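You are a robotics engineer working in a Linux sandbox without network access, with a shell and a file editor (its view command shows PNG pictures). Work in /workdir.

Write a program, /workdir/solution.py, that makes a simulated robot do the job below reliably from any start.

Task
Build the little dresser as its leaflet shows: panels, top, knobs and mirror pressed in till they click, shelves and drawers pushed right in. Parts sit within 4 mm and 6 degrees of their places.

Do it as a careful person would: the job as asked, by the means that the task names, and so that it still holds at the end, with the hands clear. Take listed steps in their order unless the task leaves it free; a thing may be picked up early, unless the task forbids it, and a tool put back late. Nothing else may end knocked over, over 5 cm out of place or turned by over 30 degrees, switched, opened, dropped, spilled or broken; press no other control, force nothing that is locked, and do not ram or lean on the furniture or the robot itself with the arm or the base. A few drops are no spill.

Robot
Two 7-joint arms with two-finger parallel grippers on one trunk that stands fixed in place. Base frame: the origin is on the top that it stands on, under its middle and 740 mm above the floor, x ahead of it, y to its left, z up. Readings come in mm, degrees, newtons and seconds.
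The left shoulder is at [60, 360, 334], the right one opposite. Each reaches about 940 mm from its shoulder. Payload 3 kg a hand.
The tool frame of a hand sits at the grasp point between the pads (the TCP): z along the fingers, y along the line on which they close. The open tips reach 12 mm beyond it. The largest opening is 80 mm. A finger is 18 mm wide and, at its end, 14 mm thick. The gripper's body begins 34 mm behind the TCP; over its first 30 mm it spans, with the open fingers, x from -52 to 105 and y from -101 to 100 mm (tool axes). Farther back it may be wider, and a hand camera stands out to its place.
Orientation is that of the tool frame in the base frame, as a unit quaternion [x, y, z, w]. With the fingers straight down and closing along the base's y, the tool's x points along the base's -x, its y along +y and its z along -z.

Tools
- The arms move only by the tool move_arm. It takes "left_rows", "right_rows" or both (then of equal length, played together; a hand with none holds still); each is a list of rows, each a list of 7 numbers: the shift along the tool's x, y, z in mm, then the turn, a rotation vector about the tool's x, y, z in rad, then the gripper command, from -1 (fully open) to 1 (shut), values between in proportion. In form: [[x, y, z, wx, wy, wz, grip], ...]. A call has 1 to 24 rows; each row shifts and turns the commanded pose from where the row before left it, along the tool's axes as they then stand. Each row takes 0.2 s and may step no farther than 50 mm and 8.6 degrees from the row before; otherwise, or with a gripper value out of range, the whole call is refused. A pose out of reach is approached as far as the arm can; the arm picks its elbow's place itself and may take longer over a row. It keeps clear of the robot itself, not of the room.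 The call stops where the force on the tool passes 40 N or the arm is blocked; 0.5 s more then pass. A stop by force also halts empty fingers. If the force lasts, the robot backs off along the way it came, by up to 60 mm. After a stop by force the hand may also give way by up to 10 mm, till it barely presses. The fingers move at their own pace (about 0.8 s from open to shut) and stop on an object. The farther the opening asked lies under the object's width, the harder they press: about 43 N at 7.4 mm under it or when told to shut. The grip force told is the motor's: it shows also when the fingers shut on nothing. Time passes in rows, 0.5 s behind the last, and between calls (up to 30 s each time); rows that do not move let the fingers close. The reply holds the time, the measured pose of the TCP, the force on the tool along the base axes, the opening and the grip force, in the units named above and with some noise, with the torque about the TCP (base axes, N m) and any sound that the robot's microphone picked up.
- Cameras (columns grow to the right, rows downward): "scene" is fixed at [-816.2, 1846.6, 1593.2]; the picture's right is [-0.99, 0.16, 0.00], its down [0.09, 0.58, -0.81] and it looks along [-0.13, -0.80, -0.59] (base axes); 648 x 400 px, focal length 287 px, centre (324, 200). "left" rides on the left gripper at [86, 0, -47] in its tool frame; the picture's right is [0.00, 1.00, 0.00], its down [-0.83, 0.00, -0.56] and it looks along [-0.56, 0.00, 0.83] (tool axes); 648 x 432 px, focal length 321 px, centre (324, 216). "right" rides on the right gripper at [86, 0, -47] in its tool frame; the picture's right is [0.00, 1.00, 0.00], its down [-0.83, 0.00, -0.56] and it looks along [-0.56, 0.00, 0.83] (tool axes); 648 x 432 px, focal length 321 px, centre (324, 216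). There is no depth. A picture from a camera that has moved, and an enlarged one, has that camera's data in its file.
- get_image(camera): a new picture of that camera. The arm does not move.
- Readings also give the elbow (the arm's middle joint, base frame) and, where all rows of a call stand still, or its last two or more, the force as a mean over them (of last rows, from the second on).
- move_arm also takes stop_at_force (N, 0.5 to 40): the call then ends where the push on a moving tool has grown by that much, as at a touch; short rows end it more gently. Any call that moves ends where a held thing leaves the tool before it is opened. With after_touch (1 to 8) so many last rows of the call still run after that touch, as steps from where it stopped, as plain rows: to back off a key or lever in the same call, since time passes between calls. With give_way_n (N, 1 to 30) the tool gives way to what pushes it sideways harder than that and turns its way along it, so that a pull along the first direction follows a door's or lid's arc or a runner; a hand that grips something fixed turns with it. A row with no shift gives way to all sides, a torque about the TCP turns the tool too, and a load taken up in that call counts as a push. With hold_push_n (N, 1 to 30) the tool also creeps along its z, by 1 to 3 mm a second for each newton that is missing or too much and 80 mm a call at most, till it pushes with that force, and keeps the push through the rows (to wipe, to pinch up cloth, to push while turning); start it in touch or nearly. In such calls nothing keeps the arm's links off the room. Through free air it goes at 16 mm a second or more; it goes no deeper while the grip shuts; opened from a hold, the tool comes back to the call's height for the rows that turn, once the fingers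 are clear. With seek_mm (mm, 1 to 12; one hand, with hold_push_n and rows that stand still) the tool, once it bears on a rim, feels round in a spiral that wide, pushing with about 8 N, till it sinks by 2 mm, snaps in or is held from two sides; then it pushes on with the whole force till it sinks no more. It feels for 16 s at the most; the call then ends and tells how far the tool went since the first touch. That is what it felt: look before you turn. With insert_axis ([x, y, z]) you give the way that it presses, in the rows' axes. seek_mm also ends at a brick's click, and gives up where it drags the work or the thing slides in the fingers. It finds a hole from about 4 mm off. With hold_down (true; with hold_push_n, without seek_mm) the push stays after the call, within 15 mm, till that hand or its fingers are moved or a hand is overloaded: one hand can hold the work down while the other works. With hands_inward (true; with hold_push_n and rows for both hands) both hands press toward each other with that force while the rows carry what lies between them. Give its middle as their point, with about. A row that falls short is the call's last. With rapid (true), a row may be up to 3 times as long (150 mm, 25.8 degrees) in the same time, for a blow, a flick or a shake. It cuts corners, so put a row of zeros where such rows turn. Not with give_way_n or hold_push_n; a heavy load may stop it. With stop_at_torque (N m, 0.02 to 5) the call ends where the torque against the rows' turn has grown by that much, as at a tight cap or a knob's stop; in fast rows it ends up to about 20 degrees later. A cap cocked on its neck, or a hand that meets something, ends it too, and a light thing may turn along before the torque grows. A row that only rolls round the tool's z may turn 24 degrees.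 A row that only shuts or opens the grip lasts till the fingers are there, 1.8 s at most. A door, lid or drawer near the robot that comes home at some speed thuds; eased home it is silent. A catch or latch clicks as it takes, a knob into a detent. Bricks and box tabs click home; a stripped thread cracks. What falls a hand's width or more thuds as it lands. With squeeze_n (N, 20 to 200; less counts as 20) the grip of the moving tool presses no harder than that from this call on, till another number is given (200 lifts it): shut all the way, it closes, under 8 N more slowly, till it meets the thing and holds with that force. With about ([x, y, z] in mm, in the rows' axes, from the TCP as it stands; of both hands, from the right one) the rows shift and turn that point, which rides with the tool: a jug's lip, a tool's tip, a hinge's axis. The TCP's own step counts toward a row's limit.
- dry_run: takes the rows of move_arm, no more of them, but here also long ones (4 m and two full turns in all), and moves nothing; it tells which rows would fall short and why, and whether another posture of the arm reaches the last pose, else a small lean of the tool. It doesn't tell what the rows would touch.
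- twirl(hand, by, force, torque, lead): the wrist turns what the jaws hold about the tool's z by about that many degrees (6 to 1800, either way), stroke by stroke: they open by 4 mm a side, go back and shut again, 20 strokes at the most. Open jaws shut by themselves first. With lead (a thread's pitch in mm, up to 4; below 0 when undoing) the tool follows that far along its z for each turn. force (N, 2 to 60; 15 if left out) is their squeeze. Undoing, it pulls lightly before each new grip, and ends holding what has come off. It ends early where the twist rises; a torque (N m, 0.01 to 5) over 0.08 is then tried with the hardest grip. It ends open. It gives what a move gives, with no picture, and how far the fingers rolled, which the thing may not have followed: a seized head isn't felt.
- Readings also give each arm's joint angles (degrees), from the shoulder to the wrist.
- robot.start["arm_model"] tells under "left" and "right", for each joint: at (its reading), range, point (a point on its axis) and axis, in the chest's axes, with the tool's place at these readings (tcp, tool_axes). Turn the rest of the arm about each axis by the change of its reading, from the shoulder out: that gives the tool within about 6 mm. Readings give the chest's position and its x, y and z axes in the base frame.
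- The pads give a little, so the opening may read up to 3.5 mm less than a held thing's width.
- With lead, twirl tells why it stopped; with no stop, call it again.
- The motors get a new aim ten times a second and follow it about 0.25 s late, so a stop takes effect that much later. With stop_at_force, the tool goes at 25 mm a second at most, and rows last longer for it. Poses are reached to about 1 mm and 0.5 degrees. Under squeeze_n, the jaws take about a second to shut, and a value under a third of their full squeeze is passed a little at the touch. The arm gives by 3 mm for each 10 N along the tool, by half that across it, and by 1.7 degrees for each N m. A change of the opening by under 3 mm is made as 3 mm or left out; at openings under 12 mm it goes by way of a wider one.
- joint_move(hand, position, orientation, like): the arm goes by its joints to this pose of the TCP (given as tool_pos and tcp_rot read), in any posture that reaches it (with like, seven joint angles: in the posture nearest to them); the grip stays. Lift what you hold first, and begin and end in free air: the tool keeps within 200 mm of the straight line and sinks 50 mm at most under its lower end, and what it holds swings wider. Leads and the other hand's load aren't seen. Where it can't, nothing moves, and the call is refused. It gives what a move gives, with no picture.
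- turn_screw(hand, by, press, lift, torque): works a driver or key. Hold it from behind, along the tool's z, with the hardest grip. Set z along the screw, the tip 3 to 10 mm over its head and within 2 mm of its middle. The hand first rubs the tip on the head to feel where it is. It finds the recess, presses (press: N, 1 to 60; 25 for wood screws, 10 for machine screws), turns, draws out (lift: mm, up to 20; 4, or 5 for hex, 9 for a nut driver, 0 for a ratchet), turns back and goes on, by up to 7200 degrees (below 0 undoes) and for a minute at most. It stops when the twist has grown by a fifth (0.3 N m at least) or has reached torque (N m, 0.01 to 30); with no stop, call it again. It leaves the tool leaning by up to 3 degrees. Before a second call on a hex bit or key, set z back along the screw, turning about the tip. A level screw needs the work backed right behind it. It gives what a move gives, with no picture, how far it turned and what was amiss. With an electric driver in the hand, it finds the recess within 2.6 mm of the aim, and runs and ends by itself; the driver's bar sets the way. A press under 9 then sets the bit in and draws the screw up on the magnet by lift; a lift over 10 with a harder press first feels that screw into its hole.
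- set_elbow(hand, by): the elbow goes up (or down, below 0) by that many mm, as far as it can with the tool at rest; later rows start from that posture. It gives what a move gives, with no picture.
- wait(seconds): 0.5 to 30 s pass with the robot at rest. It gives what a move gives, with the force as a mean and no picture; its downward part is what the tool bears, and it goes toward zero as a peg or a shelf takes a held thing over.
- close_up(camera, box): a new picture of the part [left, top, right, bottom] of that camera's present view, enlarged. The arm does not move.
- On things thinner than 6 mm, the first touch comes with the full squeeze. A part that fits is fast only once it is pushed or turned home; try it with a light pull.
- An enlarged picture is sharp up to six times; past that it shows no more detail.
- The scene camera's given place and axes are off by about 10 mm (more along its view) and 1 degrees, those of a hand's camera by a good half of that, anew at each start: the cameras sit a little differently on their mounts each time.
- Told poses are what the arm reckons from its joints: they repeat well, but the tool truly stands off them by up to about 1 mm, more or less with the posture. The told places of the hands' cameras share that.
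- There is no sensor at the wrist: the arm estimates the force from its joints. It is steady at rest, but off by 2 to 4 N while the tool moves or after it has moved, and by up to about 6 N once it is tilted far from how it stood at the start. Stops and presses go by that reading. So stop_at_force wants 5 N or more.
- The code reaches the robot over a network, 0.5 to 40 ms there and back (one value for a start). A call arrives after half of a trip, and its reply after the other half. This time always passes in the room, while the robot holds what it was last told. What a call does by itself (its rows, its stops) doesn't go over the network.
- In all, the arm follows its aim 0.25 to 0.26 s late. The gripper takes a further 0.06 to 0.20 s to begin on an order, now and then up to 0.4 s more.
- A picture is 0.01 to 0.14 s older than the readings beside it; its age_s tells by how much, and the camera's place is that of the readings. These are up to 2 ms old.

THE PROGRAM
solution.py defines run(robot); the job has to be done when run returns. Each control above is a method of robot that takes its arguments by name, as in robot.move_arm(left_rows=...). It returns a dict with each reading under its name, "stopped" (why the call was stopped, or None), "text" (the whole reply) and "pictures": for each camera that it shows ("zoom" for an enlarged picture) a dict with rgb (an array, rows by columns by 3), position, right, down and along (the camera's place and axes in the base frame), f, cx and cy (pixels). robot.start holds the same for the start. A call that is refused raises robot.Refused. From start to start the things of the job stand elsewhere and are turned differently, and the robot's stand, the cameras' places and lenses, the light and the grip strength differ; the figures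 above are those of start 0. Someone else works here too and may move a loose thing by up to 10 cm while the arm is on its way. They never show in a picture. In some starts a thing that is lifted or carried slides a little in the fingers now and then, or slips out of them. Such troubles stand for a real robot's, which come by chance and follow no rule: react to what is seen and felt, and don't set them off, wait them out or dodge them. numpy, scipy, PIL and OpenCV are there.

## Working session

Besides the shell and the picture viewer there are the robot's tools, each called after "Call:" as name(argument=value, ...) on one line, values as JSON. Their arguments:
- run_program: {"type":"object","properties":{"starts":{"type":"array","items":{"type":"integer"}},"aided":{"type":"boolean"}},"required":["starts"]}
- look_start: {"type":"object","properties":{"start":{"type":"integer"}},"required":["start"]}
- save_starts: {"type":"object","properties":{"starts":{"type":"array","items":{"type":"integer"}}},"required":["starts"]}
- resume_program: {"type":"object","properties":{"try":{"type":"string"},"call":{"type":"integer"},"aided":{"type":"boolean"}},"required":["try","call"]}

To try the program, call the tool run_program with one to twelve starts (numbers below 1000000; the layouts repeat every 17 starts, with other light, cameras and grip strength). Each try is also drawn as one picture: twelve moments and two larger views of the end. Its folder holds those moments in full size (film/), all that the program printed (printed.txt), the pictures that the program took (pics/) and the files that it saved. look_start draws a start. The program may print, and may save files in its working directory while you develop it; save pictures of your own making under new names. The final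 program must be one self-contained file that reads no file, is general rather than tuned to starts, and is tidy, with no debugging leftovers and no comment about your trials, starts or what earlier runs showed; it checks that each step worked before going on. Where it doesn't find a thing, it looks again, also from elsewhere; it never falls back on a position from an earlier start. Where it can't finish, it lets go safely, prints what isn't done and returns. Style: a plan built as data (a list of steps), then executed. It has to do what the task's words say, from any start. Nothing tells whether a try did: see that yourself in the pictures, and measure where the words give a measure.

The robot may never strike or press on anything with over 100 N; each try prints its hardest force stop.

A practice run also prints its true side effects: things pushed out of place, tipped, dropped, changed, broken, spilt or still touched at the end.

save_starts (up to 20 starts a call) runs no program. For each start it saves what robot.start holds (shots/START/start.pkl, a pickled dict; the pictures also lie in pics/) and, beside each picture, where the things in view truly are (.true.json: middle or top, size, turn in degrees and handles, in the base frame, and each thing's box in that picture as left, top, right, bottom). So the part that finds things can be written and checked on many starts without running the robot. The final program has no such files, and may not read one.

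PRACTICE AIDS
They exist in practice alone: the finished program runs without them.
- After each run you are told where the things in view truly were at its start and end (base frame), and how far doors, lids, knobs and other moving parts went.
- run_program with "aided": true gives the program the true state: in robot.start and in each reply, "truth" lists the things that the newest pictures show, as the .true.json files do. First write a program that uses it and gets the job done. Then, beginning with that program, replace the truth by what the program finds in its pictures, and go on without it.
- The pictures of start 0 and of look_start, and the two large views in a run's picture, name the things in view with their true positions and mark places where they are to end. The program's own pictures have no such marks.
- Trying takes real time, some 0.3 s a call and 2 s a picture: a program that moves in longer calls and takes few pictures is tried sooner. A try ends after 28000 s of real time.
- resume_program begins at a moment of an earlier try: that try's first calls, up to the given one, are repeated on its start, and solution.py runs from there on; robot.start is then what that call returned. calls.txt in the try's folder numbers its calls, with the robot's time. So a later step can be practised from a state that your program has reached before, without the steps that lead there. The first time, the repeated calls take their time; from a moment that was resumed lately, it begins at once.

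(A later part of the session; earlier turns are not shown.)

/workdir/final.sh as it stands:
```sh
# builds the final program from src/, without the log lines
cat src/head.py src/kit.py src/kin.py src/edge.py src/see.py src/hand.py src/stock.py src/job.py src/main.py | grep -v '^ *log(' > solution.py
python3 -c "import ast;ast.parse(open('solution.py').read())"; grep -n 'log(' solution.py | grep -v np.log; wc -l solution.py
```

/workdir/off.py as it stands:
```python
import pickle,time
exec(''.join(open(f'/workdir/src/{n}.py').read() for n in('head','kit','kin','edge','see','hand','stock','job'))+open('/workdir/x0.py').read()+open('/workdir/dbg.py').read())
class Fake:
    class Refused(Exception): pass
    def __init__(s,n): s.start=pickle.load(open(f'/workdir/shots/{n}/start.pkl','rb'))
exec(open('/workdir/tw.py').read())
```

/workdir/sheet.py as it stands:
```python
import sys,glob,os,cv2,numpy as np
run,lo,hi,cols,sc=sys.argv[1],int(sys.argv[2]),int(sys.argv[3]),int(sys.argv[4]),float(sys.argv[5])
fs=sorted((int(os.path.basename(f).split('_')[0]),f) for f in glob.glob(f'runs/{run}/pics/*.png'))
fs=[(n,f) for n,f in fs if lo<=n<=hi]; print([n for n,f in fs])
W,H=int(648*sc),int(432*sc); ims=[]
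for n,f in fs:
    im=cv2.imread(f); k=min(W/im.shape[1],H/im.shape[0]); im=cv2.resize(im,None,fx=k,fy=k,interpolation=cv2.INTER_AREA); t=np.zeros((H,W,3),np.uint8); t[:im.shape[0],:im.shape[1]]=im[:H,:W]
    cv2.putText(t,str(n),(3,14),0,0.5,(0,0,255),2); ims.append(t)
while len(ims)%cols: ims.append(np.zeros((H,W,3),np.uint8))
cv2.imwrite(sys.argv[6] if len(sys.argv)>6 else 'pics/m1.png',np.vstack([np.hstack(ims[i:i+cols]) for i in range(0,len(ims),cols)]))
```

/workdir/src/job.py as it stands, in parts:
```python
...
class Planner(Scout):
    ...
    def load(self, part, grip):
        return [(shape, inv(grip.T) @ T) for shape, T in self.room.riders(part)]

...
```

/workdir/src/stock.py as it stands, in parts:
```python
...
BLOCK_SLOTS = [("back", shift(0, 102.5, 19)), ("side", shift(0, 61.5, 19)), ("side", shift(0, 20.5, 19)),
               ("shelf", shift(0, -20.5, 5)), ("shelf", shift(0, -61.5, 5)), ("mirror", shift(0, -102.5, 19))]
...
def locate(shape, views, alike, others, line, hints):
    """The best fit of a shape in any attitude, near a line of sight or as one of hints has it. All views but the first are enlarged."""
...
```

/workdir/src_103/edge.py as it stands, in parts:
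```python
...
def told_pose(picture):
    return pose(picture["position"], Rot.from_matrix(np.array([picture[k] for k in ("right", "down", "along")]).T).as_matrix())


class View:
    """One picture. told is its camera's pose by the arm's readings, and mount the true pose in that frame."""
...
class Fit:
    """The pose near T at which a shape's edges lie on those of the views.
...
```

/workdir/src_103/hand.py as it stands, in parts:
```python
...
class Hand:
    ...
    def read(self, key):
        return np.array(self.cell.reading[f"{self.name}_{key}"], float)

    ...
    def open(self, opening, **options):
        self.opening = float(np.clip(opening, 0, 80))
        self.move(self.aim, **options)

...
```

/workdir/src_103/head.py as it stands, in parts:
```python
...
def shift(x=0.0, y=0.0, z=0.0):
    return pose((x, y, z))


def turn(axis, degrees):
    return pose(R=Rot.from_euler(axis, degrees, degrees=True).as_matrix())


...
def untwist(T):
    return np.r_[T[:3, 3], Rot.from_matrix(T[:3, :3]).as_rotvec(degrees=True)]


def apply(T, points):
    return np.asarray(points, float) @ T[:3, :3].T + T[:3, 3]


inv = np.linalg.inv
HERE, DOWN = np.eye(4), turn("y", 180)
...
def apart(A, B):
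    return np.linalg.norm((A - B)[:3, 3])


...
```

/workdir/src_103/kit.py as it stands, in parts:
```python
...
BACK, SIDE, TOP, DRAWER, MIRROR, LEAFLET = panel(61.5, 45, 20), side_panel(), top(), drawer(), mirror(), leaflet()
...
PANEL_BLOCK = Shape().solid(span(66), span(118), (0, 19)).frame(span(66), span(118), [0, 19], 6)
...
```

View /workdir/pics/m1.png

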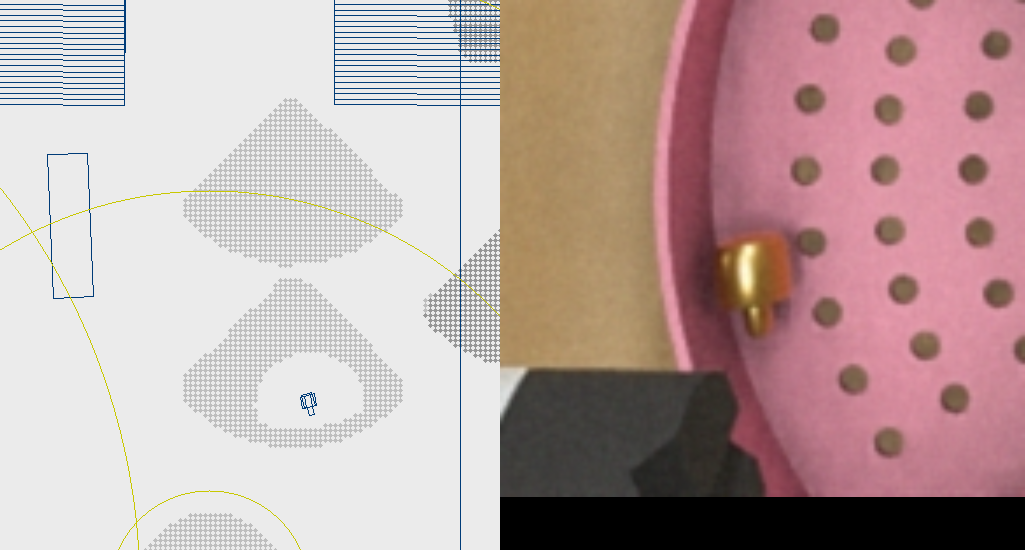

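```bash
cd /workdir && sh final.sh && python3 lint.py; awk 'length>140' solution.py | wc -l; grep -n "def find_again" -A34 solution.py; cp solution.py final_105.py; rm -rf src_105; cp -r src src_105
```

```text
2601 solution.py
unused run
attrs never read set()
long [] over 130: 103
[]
0
1424:    def find_again(self, thing, *places):
1425-        """Looks for a thing that has been moved or dropped, where it was last and at these places; after a setback, also in the clutter.
1426-
1427-        A knob is so small that several views may not agree on it, so one close view will do."""
1428-        shape, alike, others, tried = self.room.whole(thing), self.alike(thing), self.room.bodies([thing])[2:], []
1429-        shunned = self.room.is_outside if self.room.need else self.room.is_clutter
1430-        for hand, place in self.sweep(self.room.corners(thing).mean(0)[:2], *places):
1431-            hand.open(hand.opening if hand.held else 80)
1432-            view = hand.look(np.array([(*place, 0)]), 150 + 2 * shape.half.max())
1433-            lines = patches(view, alike, others, shape.half.max(), shunned, place)
1434-            for line in [line for line in lines if all(np.linalg.norm(line[0] - point) > shape.half.max() / 2 for point in tried)][:2]:
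1435-                tried.append(line[0])
1436-                hints = [T for T, _ in self.berths(thing) + [(bedded(shape, thing.T, 30, 500), None)] if apart(T, shift(*line[0])) < 150]
1437-                fits = []
1438-                if thing.name == "knob":
1439-                    fits.append(self.knob_at(view.meets(view.project(line[0]), 8), hand.look(line[:1], 22), others))
1440-                    hints.append(fits[0].T)
1441-                if thing.name.endswith("block"):
1442-                    hints.append(self.block_on(Chart([view], line[0, :2] - 250, line[0, :2] + 250, 3.0, others), thing).T)
1443-                fits.append(locate(shape, [view] + self.look_round(line, np.linalg.norm(shape.half) + 15), alike, others, line, hints))
1444-                fit = next((fit for fit in fits[::-1] if fit.score > 0.5 and fit.proof > 17), None)
1445-                if fit:
1446-                    upended = thing.name == "shelf" and fit.T[2, 2] < 0
1447-                    T = bedded(shape, fit.T @ UPENDED_SHELF if upended else fit.T)
1448-                    blocks = [base for berth, base in self.berths(thing)
1449-                              if apart(berth, T) < 4 and T[2, 2] > 0.99 and base is not self.dresser]
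1450-                    thing.astray = not blocks
1451-                    if thing.name == "knob":
1452-                        self.room.hollow(T[:3, 3])
1453-                    return thing.put(T, *blocks)
1454-        raise Cramped(f"the {thing.name} is nowhere to be seen")
1455-
1456-    def look_round(self, points, border):
1457-        """Enlarged pictures of the points, from three sides if the arms get there."""
1458-        views, target = [], points.mean(0)
```

Call:
run_program(starts=[215,222,223,224,225,226,227,228,229,230,231,232])

```text
start 215: the program ran to its end; ended at 3160 s after 2088 calls; force stops 0; side effects: none; picture: runs/105_start215/film.png
truly, at the start (base frame, mm): dresser plinth middle [425.0, 92.0, 9.0], turned 173.0 degrees; slide-in shelf middle [492.0, 293.0, 49.0], turned 10.0 degrees; slide-in shelf middle [499.0, 253.0, 49.0], turned 10.0 degrees; little drawer middle [166.0, 7.0, 19.0], turned -178.0 degrees; little drawer middle [441.0, -81.0, 19.0], turned 173.0 degrees; little drawer middle [184.0, -165.0, 19.0], turned -152.0 degrees; back panel middle [470.0, 414.0, 80.0], turned 10.0 degrees; side panel middle [477.0, 374.0, 80.0], turned -80.0 degrees; side panel middle [484.0, 334.0, 80.0], turned -80.0 degrees; dresser top middle [209.0, 195.0, 14.0], turned -72.0 degrees; round mirror middle [506.0, 213.0, 57.0], turned 10.0 degrees; dresser leaflet middle [644.0, -65.0, 133.0], turned -90.0 degrees; panel block middle [488.0, 314.0, 10.0], turned -80.0 degrees; knob block middle [430.0, -230.0, 9.0], turned -90.0 degrees; dish divider middle [265.0, 495.0, 35.0], turned -180.0 degrees; dish divider middle [265.0, 535.0, 35.0], turned -180.0 degrees
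truly, at the end (base frame, mm): dresser plinth middle [340.0, 119.0, 9.0], turned 89.0 degrees; slide-in shelf middle [343.0, 119.0, 100.0], turned 90.0 degrees; slide-in shelf middle [342.0, 119.0, 58.0], turned 89.0 degrees; little drawer middle [348.0, 119.0, 121.0], turned 90.0 degrees; little drawer middle [347.0, 119.0, 37.0], turned 89.0 degrees; little drawer middle [347.0, 119.0, 79.0], turned 89.0 degrees; back panel middle [296.0, 119.0, 79.0], turned -91.0 degrees; side panel middle [343.0, 178.0, 79.0], turned 90.0 degrees; dresser top middle [340.0, 119.0, 154.0], turned 89.0 degrees; drawer knob middle [395.0, 119.0, 79.0], turned -91.0 degrees; drawer knob middle [395.0, 118.0, 37.0], turned -91.0 degrees; drawer knob middle [395.0, 119.0, 121.0], turned -90.0 degrees; round mirror middle [521.0, 228.0, 64.0], turned 3.0 degrees
press knob 1 in: the knob has slid in the fingers
press knob 2 in: the left arm was stopped on its way
press knob 2 in: the knob is not where it was
press knob 3 in: no grip gets the knob to its place
press knob 3 in: no grip gets the knob to its place
press knob 3 in: the knob is not where it was
stand the dresser up: the plinth has shifted
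press the mirror in: the right hand did not get where it should
press the mirror in: the mirror is not where it was
press the mirror in: the mirror is nowhere to be seen
press the mirror in: the mirror is nowhere to be seen
press the mirror in: the mirror is nowhere to be seen
press the mirror in: the mirror is nowhere to be seen
press the mirror in: the mirror is nowhere to be seen
Not done: press the mirror in; see that the drawers are still in; stand clear

start 222: the program ran to its end; ended at 1126 s after 933 calls; force stops 0; side effects: none; picture: runs/105_start222/film.png
truly, at the start (base frame, mm): dresser plinth middle [408.0, 26.0, 9.0], turned -28.0 degrees; slide-in shelf middle [530.0, 276.0, 49.0], turned -13.0 degrees; slide-in shelf middle [520.0, 236.0, 49.0], turned -13.0 degrees; little drawer middle [420.0, -149.0, 19.0], turned 171.0 degrees; little drawer middle [216.0, -212.0, 19.0], turned 163.0 degrees; back panel middle [559.0, 395.0, 80.0], turned -13.0 degrees; side panel middle [549.0, 355.0, 80.0], turned -103.0 degrees; side panel middle [539.0, 316.0, 80.0], turned -103.0 degrees; dresser top middle [362.0, 309.0, 14.0], turned 87.0 degrees; drawer knob middle [523.0, -260.0, 8.0], turned 110.0 degrees; round mirror middle [511.0, 196.0, 57.0], turned -13.0 degrees; dresser leaflet middle [644.0, -65.0, 133.0], turned -90.0 degrees; knob block middle [426.0, -241.0, 9.0], turned -89.0 degrees; panel block middle [535.0, 296.0, 10.0], turned -103.0 degrees; white corner tray middle [469.0, -440.0, 15.0], turned -90.0 degrees; dish divider middle [265.0, 495.0, 35.0], turned -180.0 degrees
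truly, at the end (base frame, mm): dresser plinth middle [414.0, 72.0, 9.0], turned 152.0 degrees; little drawer middle [418.0, 79.0, 121.0], turned 152.0 degrees; little drawer middle [419.0, 78.0, 79.0], turned 152.0 degrees; little drawer middle [418.0, 79.0, 37.0], turned 152.0 degrees; back panel middle [393.0, 33.0, 79.0], turned 152.0 degrees; side panel middle [364.0, 103.0, 79.0], turned -28.0 degrees; dresser top middle [414.0, 72.0, 154.0], turned 152.0 degrees; drawer knob middle [441.0, 121.0, 37.0], turned -28.0 degrees; drawer knob middle [441.0, 121.0, 79.0], turned -28.0 degrees; drawer knob middle [440.0, 121.0, 121.0], turned -28.0 degrees; round mirror middle [403.0, 51.0, 206.0], turned -28.0 degrees
The dresser is built.

start 223: the program ran to its end; ended at 1248 s after 1032 calls; force stops 0; side effects: none; picture: runs/105_start223/film.png
truly, at the start (base frame, mm): dresser plinth middle [301.0, 79.0, 9.0], turned 1.0 degrees; slide-in shelf middle [512.0, 288.0, 49.0], turned 19.0 degrees; slide-in shelf middle [526.0, 249.0, 49.0], turned 19.0 degrees; little drawer middle [268.0, -94.0, 19.0], turned 154.0 degrees; little drawer middle [430.0, -75.0, 19.0], turned 177.0 degrees; little drawer middle [237.0, -247.0, 19.0], turned 170.0 degrees; back panel middle [472.0, 404.0, 80.0], turned 19.0 degrees; side panel middle [485.0, 365.0, 80.0], turned -71.0 degrees; side panel middle [499.0, 327.0, 80.0], turned -71.0 degrees; dresser top middle [302.0, 274.0, 14.0], turned 79.0 degrees; round mirror middle [539.0, 211.0, 57.0], turned 19.0 degrees; dresser leaflet middle [620.0, -88.0, 133.0], turned -91.0 degrees; panel block middle [505.0, 307.0, 10.0], turned -71.0 degrees; knob block middle [422.0, -205.0, 9.0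], turned -83.0 degrees; dish divider middle [265.0, 495.0, 35.0], turned -180.0 degrees; dish divider middle [265.0, 535.0, 35.0], turned -180.0 degrees
truly, at the end (base frame, mm): dresser plinth middle [353.0, 100.0, 9.0], turned 89.0 degrees; little drawer middle [361.0, 99.0, 37.0], turned 89.0 degrees; little drawer middle [361.0, 100.0, 121.0], turned 89.0 degrees; little drawer middle [361.0, 100.0, 79.0], turned 89.0 degrees; back panel middle [309.0, 100.0, 79.0], turned -91.0 degrees; side panel middle [357.0, 159.0, 79.0], turned 89.0 degrees; side panel middle [355.0, 41.0, 79.0], turned -91.0 degrees; dresser top middle [353.0, 100.0, 154.0], turned 89.0 degrees; drawer knob middle [409.0, 99.0, 79.0], turned -91.0 degrees; drawer knob middle [409.0, 98.0, 37.0], turned -91.0 degrees; drawer knob middle [409.0, 99.0, 121.0], turned -91.0 degrees; round mirror middle [329.0, 100.0, 206.0], turned -91.0 degrees
push drawer 1 in: the left arm does not get there
press knob 3 in: no grip gets the knob to its place
The dresser is built.

start 224: the program ran to its end; ended at 1213 s after 1014 calls; force stops 0; side effects: none; picture: runs/105_start224/film.png
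truly, at the start (base frame, mm): dresser plinth middle [233.0, 89.0, 9.0], turned -98.0 degrees; slide-in shelf middle [446.0, 232.0, 49.0], turned -4.0 degrees; slide-in shelf middle [443.0, 191.0, 49.0], turned -4.0 degrees; little drawer middle [200.0, -77.0, 19.0], turned -175.0 degrees; little drawer middle [442.0, -46.0, 19.0], turned 166.0 degrees; little drawer middle [210.0, -226.0, 19.0], turned -152.0 degrees; back panel middle [455.0, 355.0, 80.0], turned -4.0 degrees; side panel middle [452.0, 314.0, 80.0], turned -94.0 degrees; side panel middle [449.0, 273.0, 80.0], turned -94.0 degrees; dresser top middle [278.0, 278.0, 14.0], turned -78.0 degrees; round mirror middle [440.0, 150.0, 57.0], turned -4.0 degrees; dresser leaflet middle [641.0, -52.0, 133.0], turned -89.0 degrees; panel block middle [447.0, 252.0, 10.0], turned -94.0 degrees; dish divider middle [265.0, 495.0, 35.0], turned -180.0 degrees; dish divider middle [265.0, 535.0, 35.0], turned -180.0 degrees; knob block middle [430.0, -230.0, 9.0], turned -90.0 degrees
truly, at the end (base frame, mm): dresser plinth middle [331.0, 62.0, 9.0], turned 74.0 degrees; slide-in shelf middle [334.0, 61.0, 58.0], turned 74.0 degrees; slide-in shelf middle [334.0, 61.0, 100.0], turned 74.0 degrees; little drawer middle [339.0, 59.0, 121.0], turned 74.0 degrees; little drawer middle [339.0, 61.0, 79.0], turned 74.0 degrees; little drawer middle [338.0, 60.0, 37.0], turned 74.0 degrees; back panel middle [289.0, 74.0, 79.0], turned 74.0 degrees; side panel middle [350.0, 118.0, 79.0], turned 74.0 degrees; side panel middle [318.0, 4.0, 79.0], turned -106.0 degrees; dresser top middle [331.0, 62.0, 154.0], turned 74.0 degrees; drawer knob middle [384.0, 47.0, 37.0], turned -106.0 degrees; drawer knob middle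 [385.0, 46.0, 121.0], turned -106.0 degrees; drawer knob middle [385.0, 47.0, 79.0], turned -106.0 degrees; round mirror middle [308.0, 69.0, 206.0], turned 74.0 degrees
stand the dresser where there is room: there is no room to lay the dresser down
stand the dresser where there is room: there is no room to lay the dresser down
push drawer 1 in: the left arm does not get there
The dresser is built.

start 225: the program ran to its end; ended at 1153 s after 936 calls; force stops 0; side effects: none; picture: runs/105_start225/film.png
truly, at the start (base frame, mm): dresser plinth middle [341.0, 462.0, 9.0], turned 151.0 degrees; slide-in shelf middle [497.0, 671.0, 49.0], turned -8.0 degrees; slide-in shelf middle [492.0, 630.0, 49.0], turned -8.0 degrees; little drawer middle [236.0, 303.0, 19.0], turned 180.0 degrees; little drawer middle [444.0, 301.0, 19.0], turned 179.0 degrees; little drawer middle [284.0, 149.0, 19.0], turned -179.0 degrees; back panel middle [514.0, 793.0, 80.0], turned -8.0 degrees; side panel middle [508.0, 752.0, 80.0], turned -98.0 degrees; side panel middle [503.0, 712.0, 80.0], turned -98.0 degrees; dresser top middle [182.0, 661.0, 14.0], turned -104.0 degrees; drawer knob middle [512.0, 86.0, 8.0], turned 35.0 degrees; round mirror middle [486.0, 590.0, 57.0], turned -8.0 degrees; dresser leaflet middle [627.0, 328.0, 133.0], turned -88.0 degrees; knob block middle [434.0, 176.0, 9.0], turned -90.0 degrees; dish divider middle [265.0, 895.0, 35.0], turned -180.0 degrees; brush cup middle [155.0, 907.0, 23.0], turned -90.0 degrees
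truly, at the end (base frame, mm): dresser plinth middle [205.0, 763.0, 9.0], turned -105.0 degrees; little drawer middle [197.0, 765.0, 79.0], turned -105.0 degrees; little drawer middle [197.0, 765.0, 121.0], turned -105.0 degrees; little drawer middle [197.0, 765.0, 37.0], turned -105.0 degrees; back panel middle [247.0, 751.0, 79.0], turned -105.0 degrees; side panel middle [186.0, 707.0, 79.0], turned -105.0 degrees; side panel middle [217.0, 821.0, 79.0], turned 75.0 degrees; dresser top middle [205.0, 763.0, 154.0], turned -105.0 degrees; drawer knob middle [151.0, 778.0, 37.0], turned 75.0 degrees; drawer knob middle [151.0, 778.0, 79.0], turned -105.0 degrees; drawer knob middle [151.0, 778.0, 121.0], turned -105.0 degrees; round mirror middle [228.0, 757.0, 206.0], turned 75.0 degrees
press knob 3 in: no grip gets the knob to its place
The dresser is built.

start 226: the program ran to its end; ended at 1356 s after 1105 calls; force stops 0; side effects: none; picture: runs/105_start226/film.png
truly, at the start (base frame, mm): dresser plinth middle [319.0, 146.0, 9.0], turned -29.0 degrees; slide-in shelf middle [460.0, 395.0, 49.0], turned 29.0 degrees; slide-in shelf middle [480.0, 359.0, 49.0], turned 29.0 degrees; little drawer middle [423.0, 1.0, 19.0], turned -176.0 degrees; little drawer middle [256.0, -136.0, 19.0], turned -179.0 degrees; back panel middle [401.0, 503.0, 80.0], turned 29.0 degrees; side panel middle [421.0, 467.0, 80.0], turned -61.0 degrees; side panel middle [440.0, 431.0, 80.0], turned -61.0 degrees; dresser top middle [233.0, 455.0, 14.0], turned 167.0 degrees; drawer knob middle [480.0, -130.0, 20.0], turned -90.0 degrees; round mirror middle [499.0, 323.0, 57.0], turned 29.0 degrees; dresser leaflet middle [622.0, 15.0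, 133.0], turned -88.0 degrees; panel block middle [450.0, 413.0, 10.0], turned -61.0 degrees; dish divider middle [265.0, 595.0, 35.0], turned -180.0 degrees; knob block middle [430.0, -130.0, 9.0], turned -90.0 degrees; dish divider middle [265.0, 635.0, 35.0], turned -180.0 degrees
truly, at the end (base frame, mm): dresser plinth middle [396.0, 139.0, 9.0], turned 90.0 degrees; little drawer middle [404.0, 139.0, 121.0], turned 90.0 degrees; little drawer middle [404.0, 139.0, 79.0], turned 90.0 degrees; little drawer middle [404.0, 140.0, 37.0], turned 90.0 degrees; back panel middle [352.0, 139.0, 79.0], turned 90.0 degrees; side panel middle [399.0, 198.0, 79.0], turned -90.0 degrees; side panel middle [399.0, 80.0, 79.0], turned -90.0 degrees; dresser top middle [396.0, 139.0, 154.0], turned 90.0 degrees; drawer knob middle [452.0, 139.0, 79.0], turned -90.0 degrees; drawer knob middle [452.0, 139.0, 121.0], turned -90.0 degrees; drawer knob middle [452.0, 140.0, 37.0], turned -90.0 degrees; round mirror middle [372.0, 139.0, 206.0], turned -89.0 degrees
press knob 3 in: the knob is not between the fingers
press knob 3 in: the knob is not where it was
The dresser is built.

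start 227: the program ran to its end; ended at 1199 s after 989 calls; force stops 0; side effects: none; picture: runs/105_start227/film.png
truly, at the start (base frame, mm): dresser plinth middle [295.0, 139.0, 9.0], turned -120.0 degrees; slide-in shelf middle [495.0, 375.0, 49.0], turned -1.0 degrees; slide-in shelf middle [494.0, 334.0, 49.0], turned -1.0 degrees; little drawer middle [425.0, -14.0, 19.0], turned -180.0 degrees; back panel middle [497.0, 498.0, 80.0], turned -1.0 degrees; side panel middle [497.0, 457.0, 80.0], turned -91.0 degrees; side panel middle [496.0, 416.0, 80.0], turned -91.0 degrees; dresser top middle [265.0, 412.0, 14.0], turned 26.0 degrees; round mirror middle [494.0, 293.0, 57.0], turned -1.0 degrees; dresser leaflet middle [626.0, 31.0, 133.0], turned -90.0 degrees; dish divider middle [265.0, 595.0, 35.0], turned -180.0 degrees; panel block middle [495.0, 396.0, 10.0], turned -91.0 degrees; dish divider middle [265.0, 635.0, 35.0], turned -180.0 degrees; dish divider middle [265.0, 675.0, 35.0], turned -180.0 degrees; divider block middle [265.0, 655.0, 9.0], turned -90.0 degrees; knob block middle [421.0, -137.0, 9.0], turned -126.0 degrees
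truly, at the end (base frame, mm): dresser plinth middle [353.0, 122.0, 9.0], turned 90.0 degrees; little drawer middle [362.0, 122.0, 121.0], turned 90.0 degrees; little drawer middle [361.0, 122.0, 79.0], turned 90.0 degrees; little drawer middle [360.0, 122.0, 37.0], turned 90.0 degrees; back panel middle [309.0, 121.0, 79.0], turned 90.0 degrees; side panel middle [355.0, 181.0, 79.0], turned 91.0 degrees; side panel middle [356.0, 63.0, 79.0], turned 91.0 degrees; dresser top middle [353.0, 122.0, 154.0], turned 90.0 degrees; drawer knob middle [410.0, 122.0, 121.0], turned -90.0 degrees; drawer knob middle [409.0, 122.0, 79.0], turned -90.0 degrees; drawer knob middle [408.0, 123.0, 37.0], turned -90.0 degrees; round mirror middle [329.0, 122.0, 206.0], turned -90.0 degrees
push drawer 1 in: the drawer is not where it was
The dresser is built.

start 228: the program ran to its end; ended at 1260 s after 1001 calls; force stops 0; side effects: none; picture: runs/105_start228/film.png
truly, at the start (base frame, mm): dresser plinth middle [238.0, 113.0, 9.0], turned 44.0 degrees; slide-in shelf middle [441.0, 237.0, 49.0], turned -3.0 degrees; slide-in shelf middle [439.0, 196.0, 49.0], turned -3.0 degrees; little drawer middle [200.0, -88.0, 19.0], turned 155.0 degrees; little drawer middle [420.0, -116.0, 19.0], turned -178.0 degrees; little drawer middle [228.0, -253.0, 19.0], turned 167.0 degrees; back panel middle [447.0, 360.0, 80.0], turned -3.0 degrees; side panel middle [445.0, 319.0, 80.0], turned -93.0 degrees; side panel middle [443.0, 278.0, 80.0], turned -93.0 degrees; dresser top middle [233.0, 328.0, 14.0], turned -71.0 degrees; round mirror middle [438.0, 155.0, 57.0], turned -3.0 degrees; dresser leaflet middle [646.0, -77.0, 133.0], turned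 -91.0 degrees; panel block middle [442.0, 257.0, 10.0], turned -93.0 degrees; knob block middle [446.0, -243.0, 9.0], turned -92.0 degrees; dish divider middle [265.0, 495.0, 35.0], turned -180.0 degrees; dish divider middle [265.0, 535.0, 35.0], turned -180.0 degrees
truly, at the end (base frame, mm): dresser plinth middle [399.0, 20.0, 9.0], turned -90.0 degrees; little drawer middle [391.0, 20.0, 121.0], turned -90.0 degrees; little drawer middle [391.0, 20.0, 79.0], turned -90.0 degrees; little drawer middle [391.0, 21.0, 37.0], turned -90.0 degrees; back panel middle [443.0, 20.0, 79.0], turned 90.0 degrees; side panel middle [396.0, -39.0, 79.0], turned 90.0 degrees; side panel middle [396.0, 79.0, 79.0], turned -90.0 degrees; dresser top middle [399.0, 20.0, 154.0], turned -90.0 degrees; drawer knob middle [343.0, 20.0, 37.0], turned 90.0 degrees; drawer knob middle [343.0, 20.0, 79.0], turned 90.0 degrees; drawer knob middle [343.0, 20.0, 121.0], turned 90.0 degrees; round mirror middle [423.0, 20.0, 206.0], turned 90.0 degrees
push drawer 2 in: the drawer is not between the fingers
push drawer 2 in: the drawer is not where it was
press the mirror in: no grip gets the mirror to its place
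The dresser is built.

start 229: the program ran to its end; ended at 1390 s after 1132 calls; force stops 0; side effects: none; picture: runs/105_start229/film.png
truly, at the start (base frame, mm): dresser plinth middle [373.0, 94.0, 9.0], turned 28.0 degrees; slide-in shelf middle [465.0, 300.0, 49.0], turned 15.0 degrees; slide-in shelf middle [476.0, 260.0, 49.0], turned 15.0 degrees; little drawer middle [264.0, -89.0, 19.0], turned 149.0 degrees; little drawer middle [436.0, -121.0, 19.0], turned 177.0 degrees; little drawer middle [229.0, -240.0, 19.0], turned -157.0 degrees; back panel middle [434.0, 419.0, 80.0], turned 15.0 degrees; side panel middle [445.0, 379.0, 80.0], turned -75.0 degrees; side panel middle [455.0, 340.0, 80.0], turned -75.0 degrees; dresser top middle [262.0, 284.0, 14.0], turned -22.0 degrees; round mirror middle [486.0, 221.0, 57.0], turned 15.0 degrees; dresser leaflet middle [628.0, -66.0, 133.0], turned -89.0 degrees; knob block middle [430.0, -230.0, 9.0], turned -90.0 degrees; panel block middle [460.0, 320.0, 10.0], turned -75.0 degrees; dish divider middle [265.0, 495.0, 35.0], turned -180.0 degrees; white corner tray middle [469.0, -440.0, 15.0], turned -90.0 degrees
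truly, at the end (base frame, mm): dresser plinth middle [417.0, 42.0, 9.0], turned 75.0 degrees; little drawer middle [424.0, 41.0, 79.0], turned 75.0 degrees; little drawer middle [424.0, 41.0, 121.0], turned 75.0 degrees; little drawer middle [424.0, 40.0, 37.0], turned 75.0 degrees; back panel middle [374.0, 53.0, 79.0], turned 75.0 degrees; side panel middle [405.0, -16.0, 79.0], turned -104.0 degrees; dresser top middle [417.0, 42.0, 154.0], turned 75.0 degrees; drawer knob middle [470.0, 28.0, 37.0], turned 75.0 degrees; drawer knob middle [471.0, 29.0, 79.0], turned 75.0 degrees; drawer knob middle [471.0, 29.0, 121.0], turned 75.0 degrees; round mirror middle [393.0, 48.0, 206.0], turned -105.0 degrees
press knob 1 in: the knob is not between the fingers
press knob 1 in: the knob is not where it was
The dresser is built.

start 230: the program ran to its end; ended at 1454 s after 1155 calls; force stops 0; side effects: none; picture: runs/105_start230/film.png
truly, at the start (base frame, mm): dresser plinth middle [247.0, 50.0, 9.0], turned -59.0 degrees; slide-in shelf middle [490.0, 270.0, 49.0], turned 6.0 degrees; slide-in shelf middle [494.0, 229.0, 49.0], turned 6.0 degrees; little drawer middle [263.0, -113.0, 19.0], turned 166.0 degrees; little drawer middle [415.0, -60.0, 19.0], turned 176.0 degrees; little drawer middle [238.0, -267.0, 19.0], turned 175.0 degrees; back panel middle [478.0, 393.0, 80.0], turned 6.0 degrees; side panel middle [482.0, 352.0, 80.0], turned -84.0 degrees; side panel middle [486.0, 311.0, 80.0], turned -84.0 degrees; dresser top middle [305.0, 320.0, 14.0], turned -27.0 degrees; round mirror middle [498.0, 189.0, 57.0], turned 6.0 degrees; dresser leaflet middle [627.0, -95.0, 133.0], turned -88.0 degrees; panel block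 middle [488.0, 291.0, 10.0], turned -84.0 degrees; knob block middle [427.0, -244.0, 9.0], turned -88.0 degrees; dish divider middle [265.0, 495.0, 35.0], turned -180.0 degrees; dish divider middle [265.0, 535.0, 35.0], turned -180.0 degrees
truly, at the end (base frame, mm): dresser plinth middle [429.0, 80.0, 9.0], turned 90.0 degrees; little drawer middle [436.0, 80.0, 37.0], turned 90.0 degrees; little drawer middle [436.0, 81.0, 121.0], turned 90.0 degrees; little drawer middle [436.0, 81.0, 79.0], turned 90.0 degrees; back panel middle [385.0, 80.0, 79.0], turned 90.0 degrees; side panel middle [432.0, 139.0, 79.0], turned 90.0 degrees; side panel middle [432.0, 21.0, 79.0], turned -90.0 degrees; dresser top middle [429.0, 80.0, 154.0], turned 90.0 degrees; drawer knob middle [484.0, 80.0, 37.0], turned -90.0 degrees; drawer knob middle [484.0, 81.0, 121.0], turned 90.0 degrees; drawer knob middle [484.0, 81.0, 79.0], turned -90.0 degrees; round mirror middle [405.0, 80.0, 206.0], turned -90.0 degrees
push drawer 2 in: the drawer is not between the fingers
push drawer 2 in: the drawer is not where it was
push drawer 3 in: the right hand did not get where it should
push drawer 3 in: the drawer is not where it was
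press knob 2 in: no grip gets the knob to its place
stand the dresser up: the plinth has shifted
The dresser is built.

start 231: the program ran to its end; ended at 1288 s after 1065 calls; force stops 0; side effects: none; picture: runs/105_start231/film.png
truly, at the start (base frame, mm): dresser plinth middle [393.0, 31.0, 9.0], turned -24.0 degrees; slide-in shelf middle [493.0, 295.0, 49.0], turned -6.0 degrees; slide-in shelf middle [488.0, 254.0, 49.0], turned -6.0 degrees; little drawer middle [411.0, -113.0, 19.0], turned -179.0 degrees; little drawer middle [199.0, -208.0, 19.0], turned 149.0 degrees; back panel middle [506.0, 417.0, 80.0], turned -6.0 degrees; side panel middle [502.0, 377.0, 80.0], turned -96.0 degrees; side panel middle [497.0, 336.0, 80.0], turned -96.0 degrees; dresser top middle [305.0, 214.0, 14.0], turned 17.0 degrees; drawer knob middle [482.0, -268.0, 8.0], turned 122.0 degrees; round mirror middle [484.0, 214.0, 57.0], turned -6.0 degrees; dresser leaflet middle [623.0, -62.0, 133.0], turned -92.0 degrees; panel block middle [495.0, 316.0, 10.0], turned -96.0 degrees; knob block middle [420.0, -212.0, 9.0], turned -86.0 degrees; dish divider middle [265.0, 495.0, 35.0], turned -180.0 degrees; dish divider middle [265.0, 535.0, 35.0], turned -180.0 degrees
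truly, at the end (base frame, mm): dresser plinth middle [417.0, 41.0, 9.0], turned 75.0 degrees; little drawer middle [424.0, 39.0, 121.0], turned 75.0 degrees; little drawer middle [424.0, 39.0, 79.0], turned 75.0 degrees; little drawer middle [424.0, 39.0, 37.0], turned 75.0 degrees; back panel middle [374.0, 52.0, 79.0], turned 75.0 degrees; side panel middle [405.0, -17.0, 79.0], turned -105.0 degrees; side panel middle [435.0, 97.0, 79.0], turned -104.0 degrees; dresser top middle [417.0, 41.0, 154.0], turned 75.0 degrees; drawer knob middle [470.0, 27.0, 79.0], turned -105.0 degrees; drawer knob middle [470.0, 27.0, 37.0], turned -105.0 degrees; drawer knob middle [470.0, 27.0, 121.0], turned -105.0 degrees; round mirror middle [393.0, 47.0, 206.0], turned -105.0 degrees
press the top on: the top is not between the fingers
press the top on: the top is not where it was
The dresser is built.

start 232: the program ran to its end; ended at 1178 s after 1012 calls; force stops 0; side effects: none; picture: runs/105_start232/film.png
truly, at the start (base frame, mm): dresser plinth middle [425.0, 92.0, 9.0], turned 173.0 degrees; slide-in shelf middle [492.0, 293.0, 49.0], turned 10.0 degrees; slide-in shelf middle [499.0, 253.0, 49.0], turned 10.0 degrees; little drawer middle [166.0, 7.0, 19.0], turned -178.0 degrees; little drawer middle [441.0, -81.0, 19.0], turned 173.0 degrees; little drawer middle [184.0, -165.0, 19.0], turned -152.0 degrees; back panel middle [470.0, 414.0, 80.0], turned 10.0 degrees; side panel middle [477.0, 374.0, 80.0], turned -80.0 degrees; side panel middle [484.0, 334.0, 80.0], turned -80.0 degrees; dresser top middle [209.0, 195.0, 14.0], turned -72.0 degrees; round mirror middle [506.0, 213.0, 57.0], turned 10.0 degrees; dresser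 leaflet middle [644.0, -65.0, 133.0], turned -90.0 degrees; panel block middle [488.0, 314.0, 10.0], turned -80.0 degrees; dish divider middle [265.0, 495.0, 35.0], turned -180.0 degrees; dish divider middle [265.0, 535.0, 35.0], turned -180.0 degrees; knob block middle [430.0, -230.0, 9.0], turned -90.0 degrees
truly, at the end (base frame, mm): dresser plinth middle [435.0, 62.0, 9.0], turned 76.0 degrees; little drawer middle [443.0, 60.0, 37.0], turned 76.0 degrees; little drawer middle [443.0, 60.0, 121.0], turned 76.0 degrees; little drawer middle [443.0, 60.0, 79.0], turned 76.0 degrees; back panel middle [393.0, 73.0, 79.0], turned -104.0 degrees; side panel middle [424.0, 4.0, 79.0], turned 76.0 degrees; dresser top middle [435.0, 62.0, 154.0], turned 76.0 degrees; drawer knob middle [489.0, 48.0, 121.0], turned 76.0 degrees; drawer knob middle [489.0, 49.0, 37.0], turned -104.0 degrees; drawer knob middle [489.0, 48.0, 79.0], turned -104.0 degrees; round mirror middle [412.0, 68.0, 206.0], turned -104.0 degrees
The dresser is built.
```

```bash
cd /workdir; cmp solution.py final_105.py && echo same; ls runs/105_start215/pics | grep png | sort -n | awk -F_ '$1>1230 && $1<1500{printf "%s ",$1}'; echo; awk '$2>1420 && $2<1700 && ($4=="close_up"||$4=="get_image"){printf "%s:%s ",$1,$2}' runs/105_start215/calls.txt; python3 sheet.py 105_start215 1290 1420 5 0.4 pics/m1.png
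```

```text
same
1247 1252 1257 1264 1266 1272 1277 1285 1292 1300 1304 1312 1318 1324 1329 1333 1338 1345 1350 1357 1366 1371 1378 1382 1387 1396 1401 1405 1411 1417 1419 1424 1429 1436 1441 1449 1458 1468 1476 1480 1486 1491 1496 
1132:1421.0 1152:1460.0 1156:1464.9 1165:1478.9 1183:1506.4 1188:1510.9 1193:1515.9 1200:1523.3 1202:1537.4 1208:1543.7 1213:1548.7 1221:1559.3 1227:1584.5 1235:1598.2 1239:1602.2 1247:1626.3 1253:1633.8 1259:1640.3 1264:1647.3 1268:1651.2 1273:1655.7 1279:1679.6 1284:1684.7 1291:1694.8 [1292, 1300, 1304, 1312, 1318, 1324, 1329, 1333, 1338, 1345, 1350, 1357, 1366, 1371, 1378, 1382, 1387, 1396, 1401, 1405, 1411, 1417, 1419]
```

View /workdir/pics/m1.png

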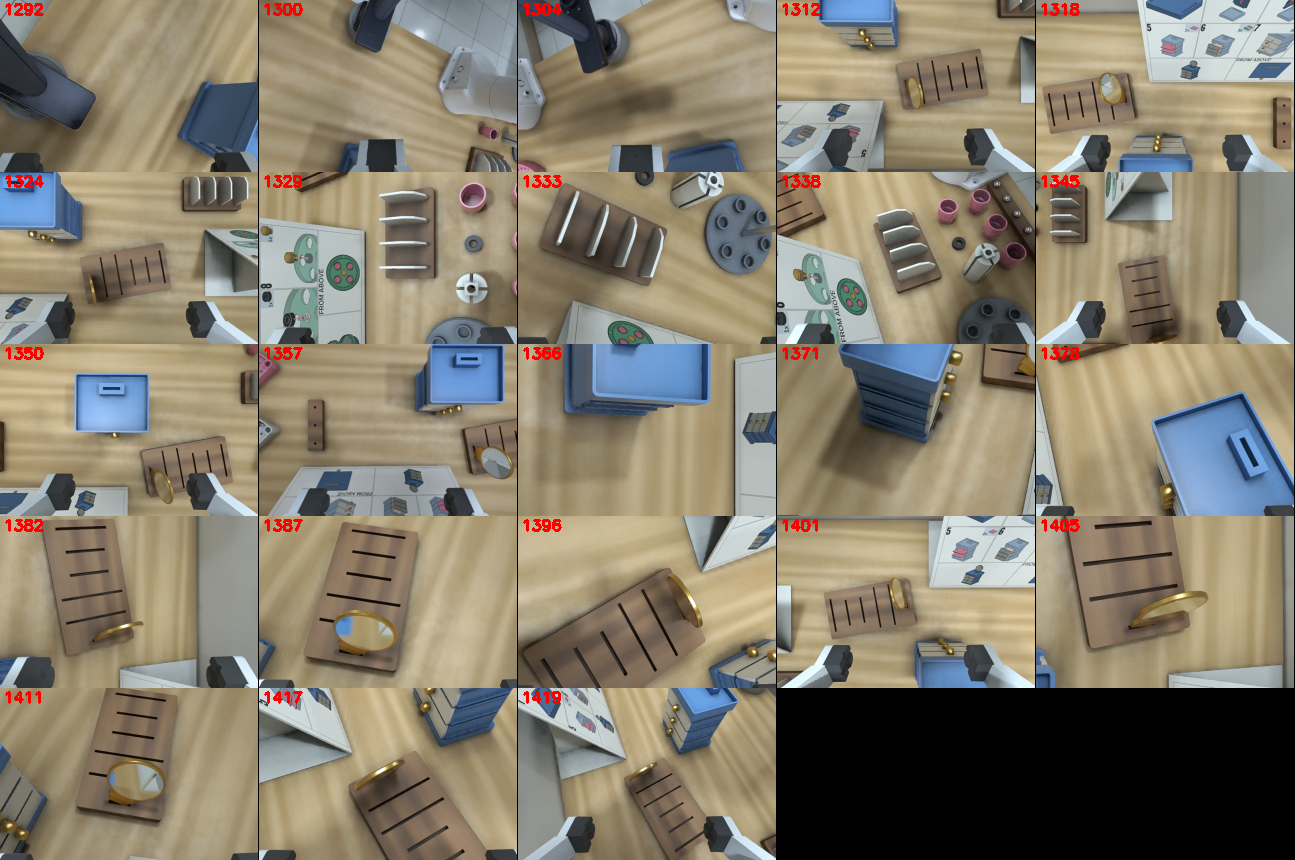

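```bash
cd /workdir && ls runs/105_start215/pics | grep png | sort -n | sed -n 9,18p | tr '\n' ' '; cat > t215m.py <<'EOF'
exec(open('off.py').read())
import json,glob
run='105_start215'
def pv(n,mount=HERE,tint=None):
    f=glob.glob(f'runs/{run}/pics/{n:03d}_*.png')[0]; j=json.load(open(f[:-3]+'json'))
    j['rgb']=cv2.imread(f)[...,::-1].copy(); return View(j,told_pose(j),mount,(),tint)
M,tint=pickle.load(open('/tmp/m215.pkl','rb'))
B=shift(488,314)@turn('z',10); others=[(PANEL_BLOCK,B)]
for ns in((1382,1387,1396),(1405,1411,1417)):
    vs=[]
    for n in ns:
        fs={h:Fit(PANEL_BLOCK,B,[pv(n,M[h],tint)],(8,8,.1,.1,.1,2)) for h in 'rl'}
        h=min(fs,key=lambda h:apart(fs[h].T,B)+100*(fs[h].score<.5)); print(n,h,round(fs[h].score,2),untwist(inv(B)@fs[h].T).round(1)); vs.append(pv(n,M[h],tint))
    line=np.array([(521,228,20.),(521,228,150)]); t=time.time()
    g=locate(MIRROR,[vs[0]]+vs,{'gold':[],'grey':[]},others,line,[B@BLOCK_SLOTS[-1][1]]); print('locate',round(g.score,2),round(g.proof),untwist(inv(B)@g.T).round(1),apply(g.T,MIRROR.middle).round(),round(time.time()-t))
    print('  each',[round(Fit(MIRROR,g.T,[v],(1.5,1.5,1.5,1,1,1),others,shift(*MIRROR.middle)).score,2) for v in vs])
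EOF
timeout 280 python3 t215m.py
```

```text
041_zoom.png 043_zoom.png 046_zoom.png 048_zoom.png 051_zoom.png 065_zoom.png 068_zoom.png 070_zoom.png 073_zoom.png 075_zoom.png 1382 l 0.8 [-1.7 -2.4  0.  -0.   0.  -0. ]
1387 l 0.8 [-1.9 -2.6 -0.   0.  -0.   0. ]
1396 l 0.82 [-1.  -2.4  0.  -0.  -0.  -0. ]
locate 0.34 -40 [   7.8 -100.8   12.6   -6.     4.3    5.6] [515. 221.  49.] 6
  each [np.float64(0.54), np.float64(0.17), np.float64(0.3)]
1405 l 0.85 [-1.8 -2.3 -0.   0.   0.   0. ]
1411 l 0.77 [-1.1 -3.1 -0.  -0.   0.  -0. ]
1417 l 0.77 [-0.6 -2.5  0.   0.   0.  -0.1]
locate 0.0 0 [ 37.4 -42.2   3.   85.2 -34.2 -34.2] [512. 248.   3.] 5
  each [0.0, 0.0, 0.0]
```

```bash
cd /workdir && cmp solution.py final_105.py && echo same && python3 -c "import ast;ast.parse(open('solution.py').read());print('parses')" && python3 lint.py; wc -l solution.py; grep -nE "open\(|pickle|truth|np\.load|imread|imwrite|\.save\(" solution.py | head
```

```text
same
parses
unused run
attrs never read set()
long [] over 130: 103
[]
2601 solution.py
917:    def open(self, opening, **options):
1431:            hand.open(hand.opening if hand.held else 80)
2015:        hand.open(grip.opening)
2028:        hand.open(0)
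2078:        hand.open(opening)
2119:        hand.open(0)
2152:        hand.open(option.grip.opening)
2172:        hand.open(option.grip.opening)
2214:        hand.open(self.grips[hand].opening)
2215:        hand.open(0)
```

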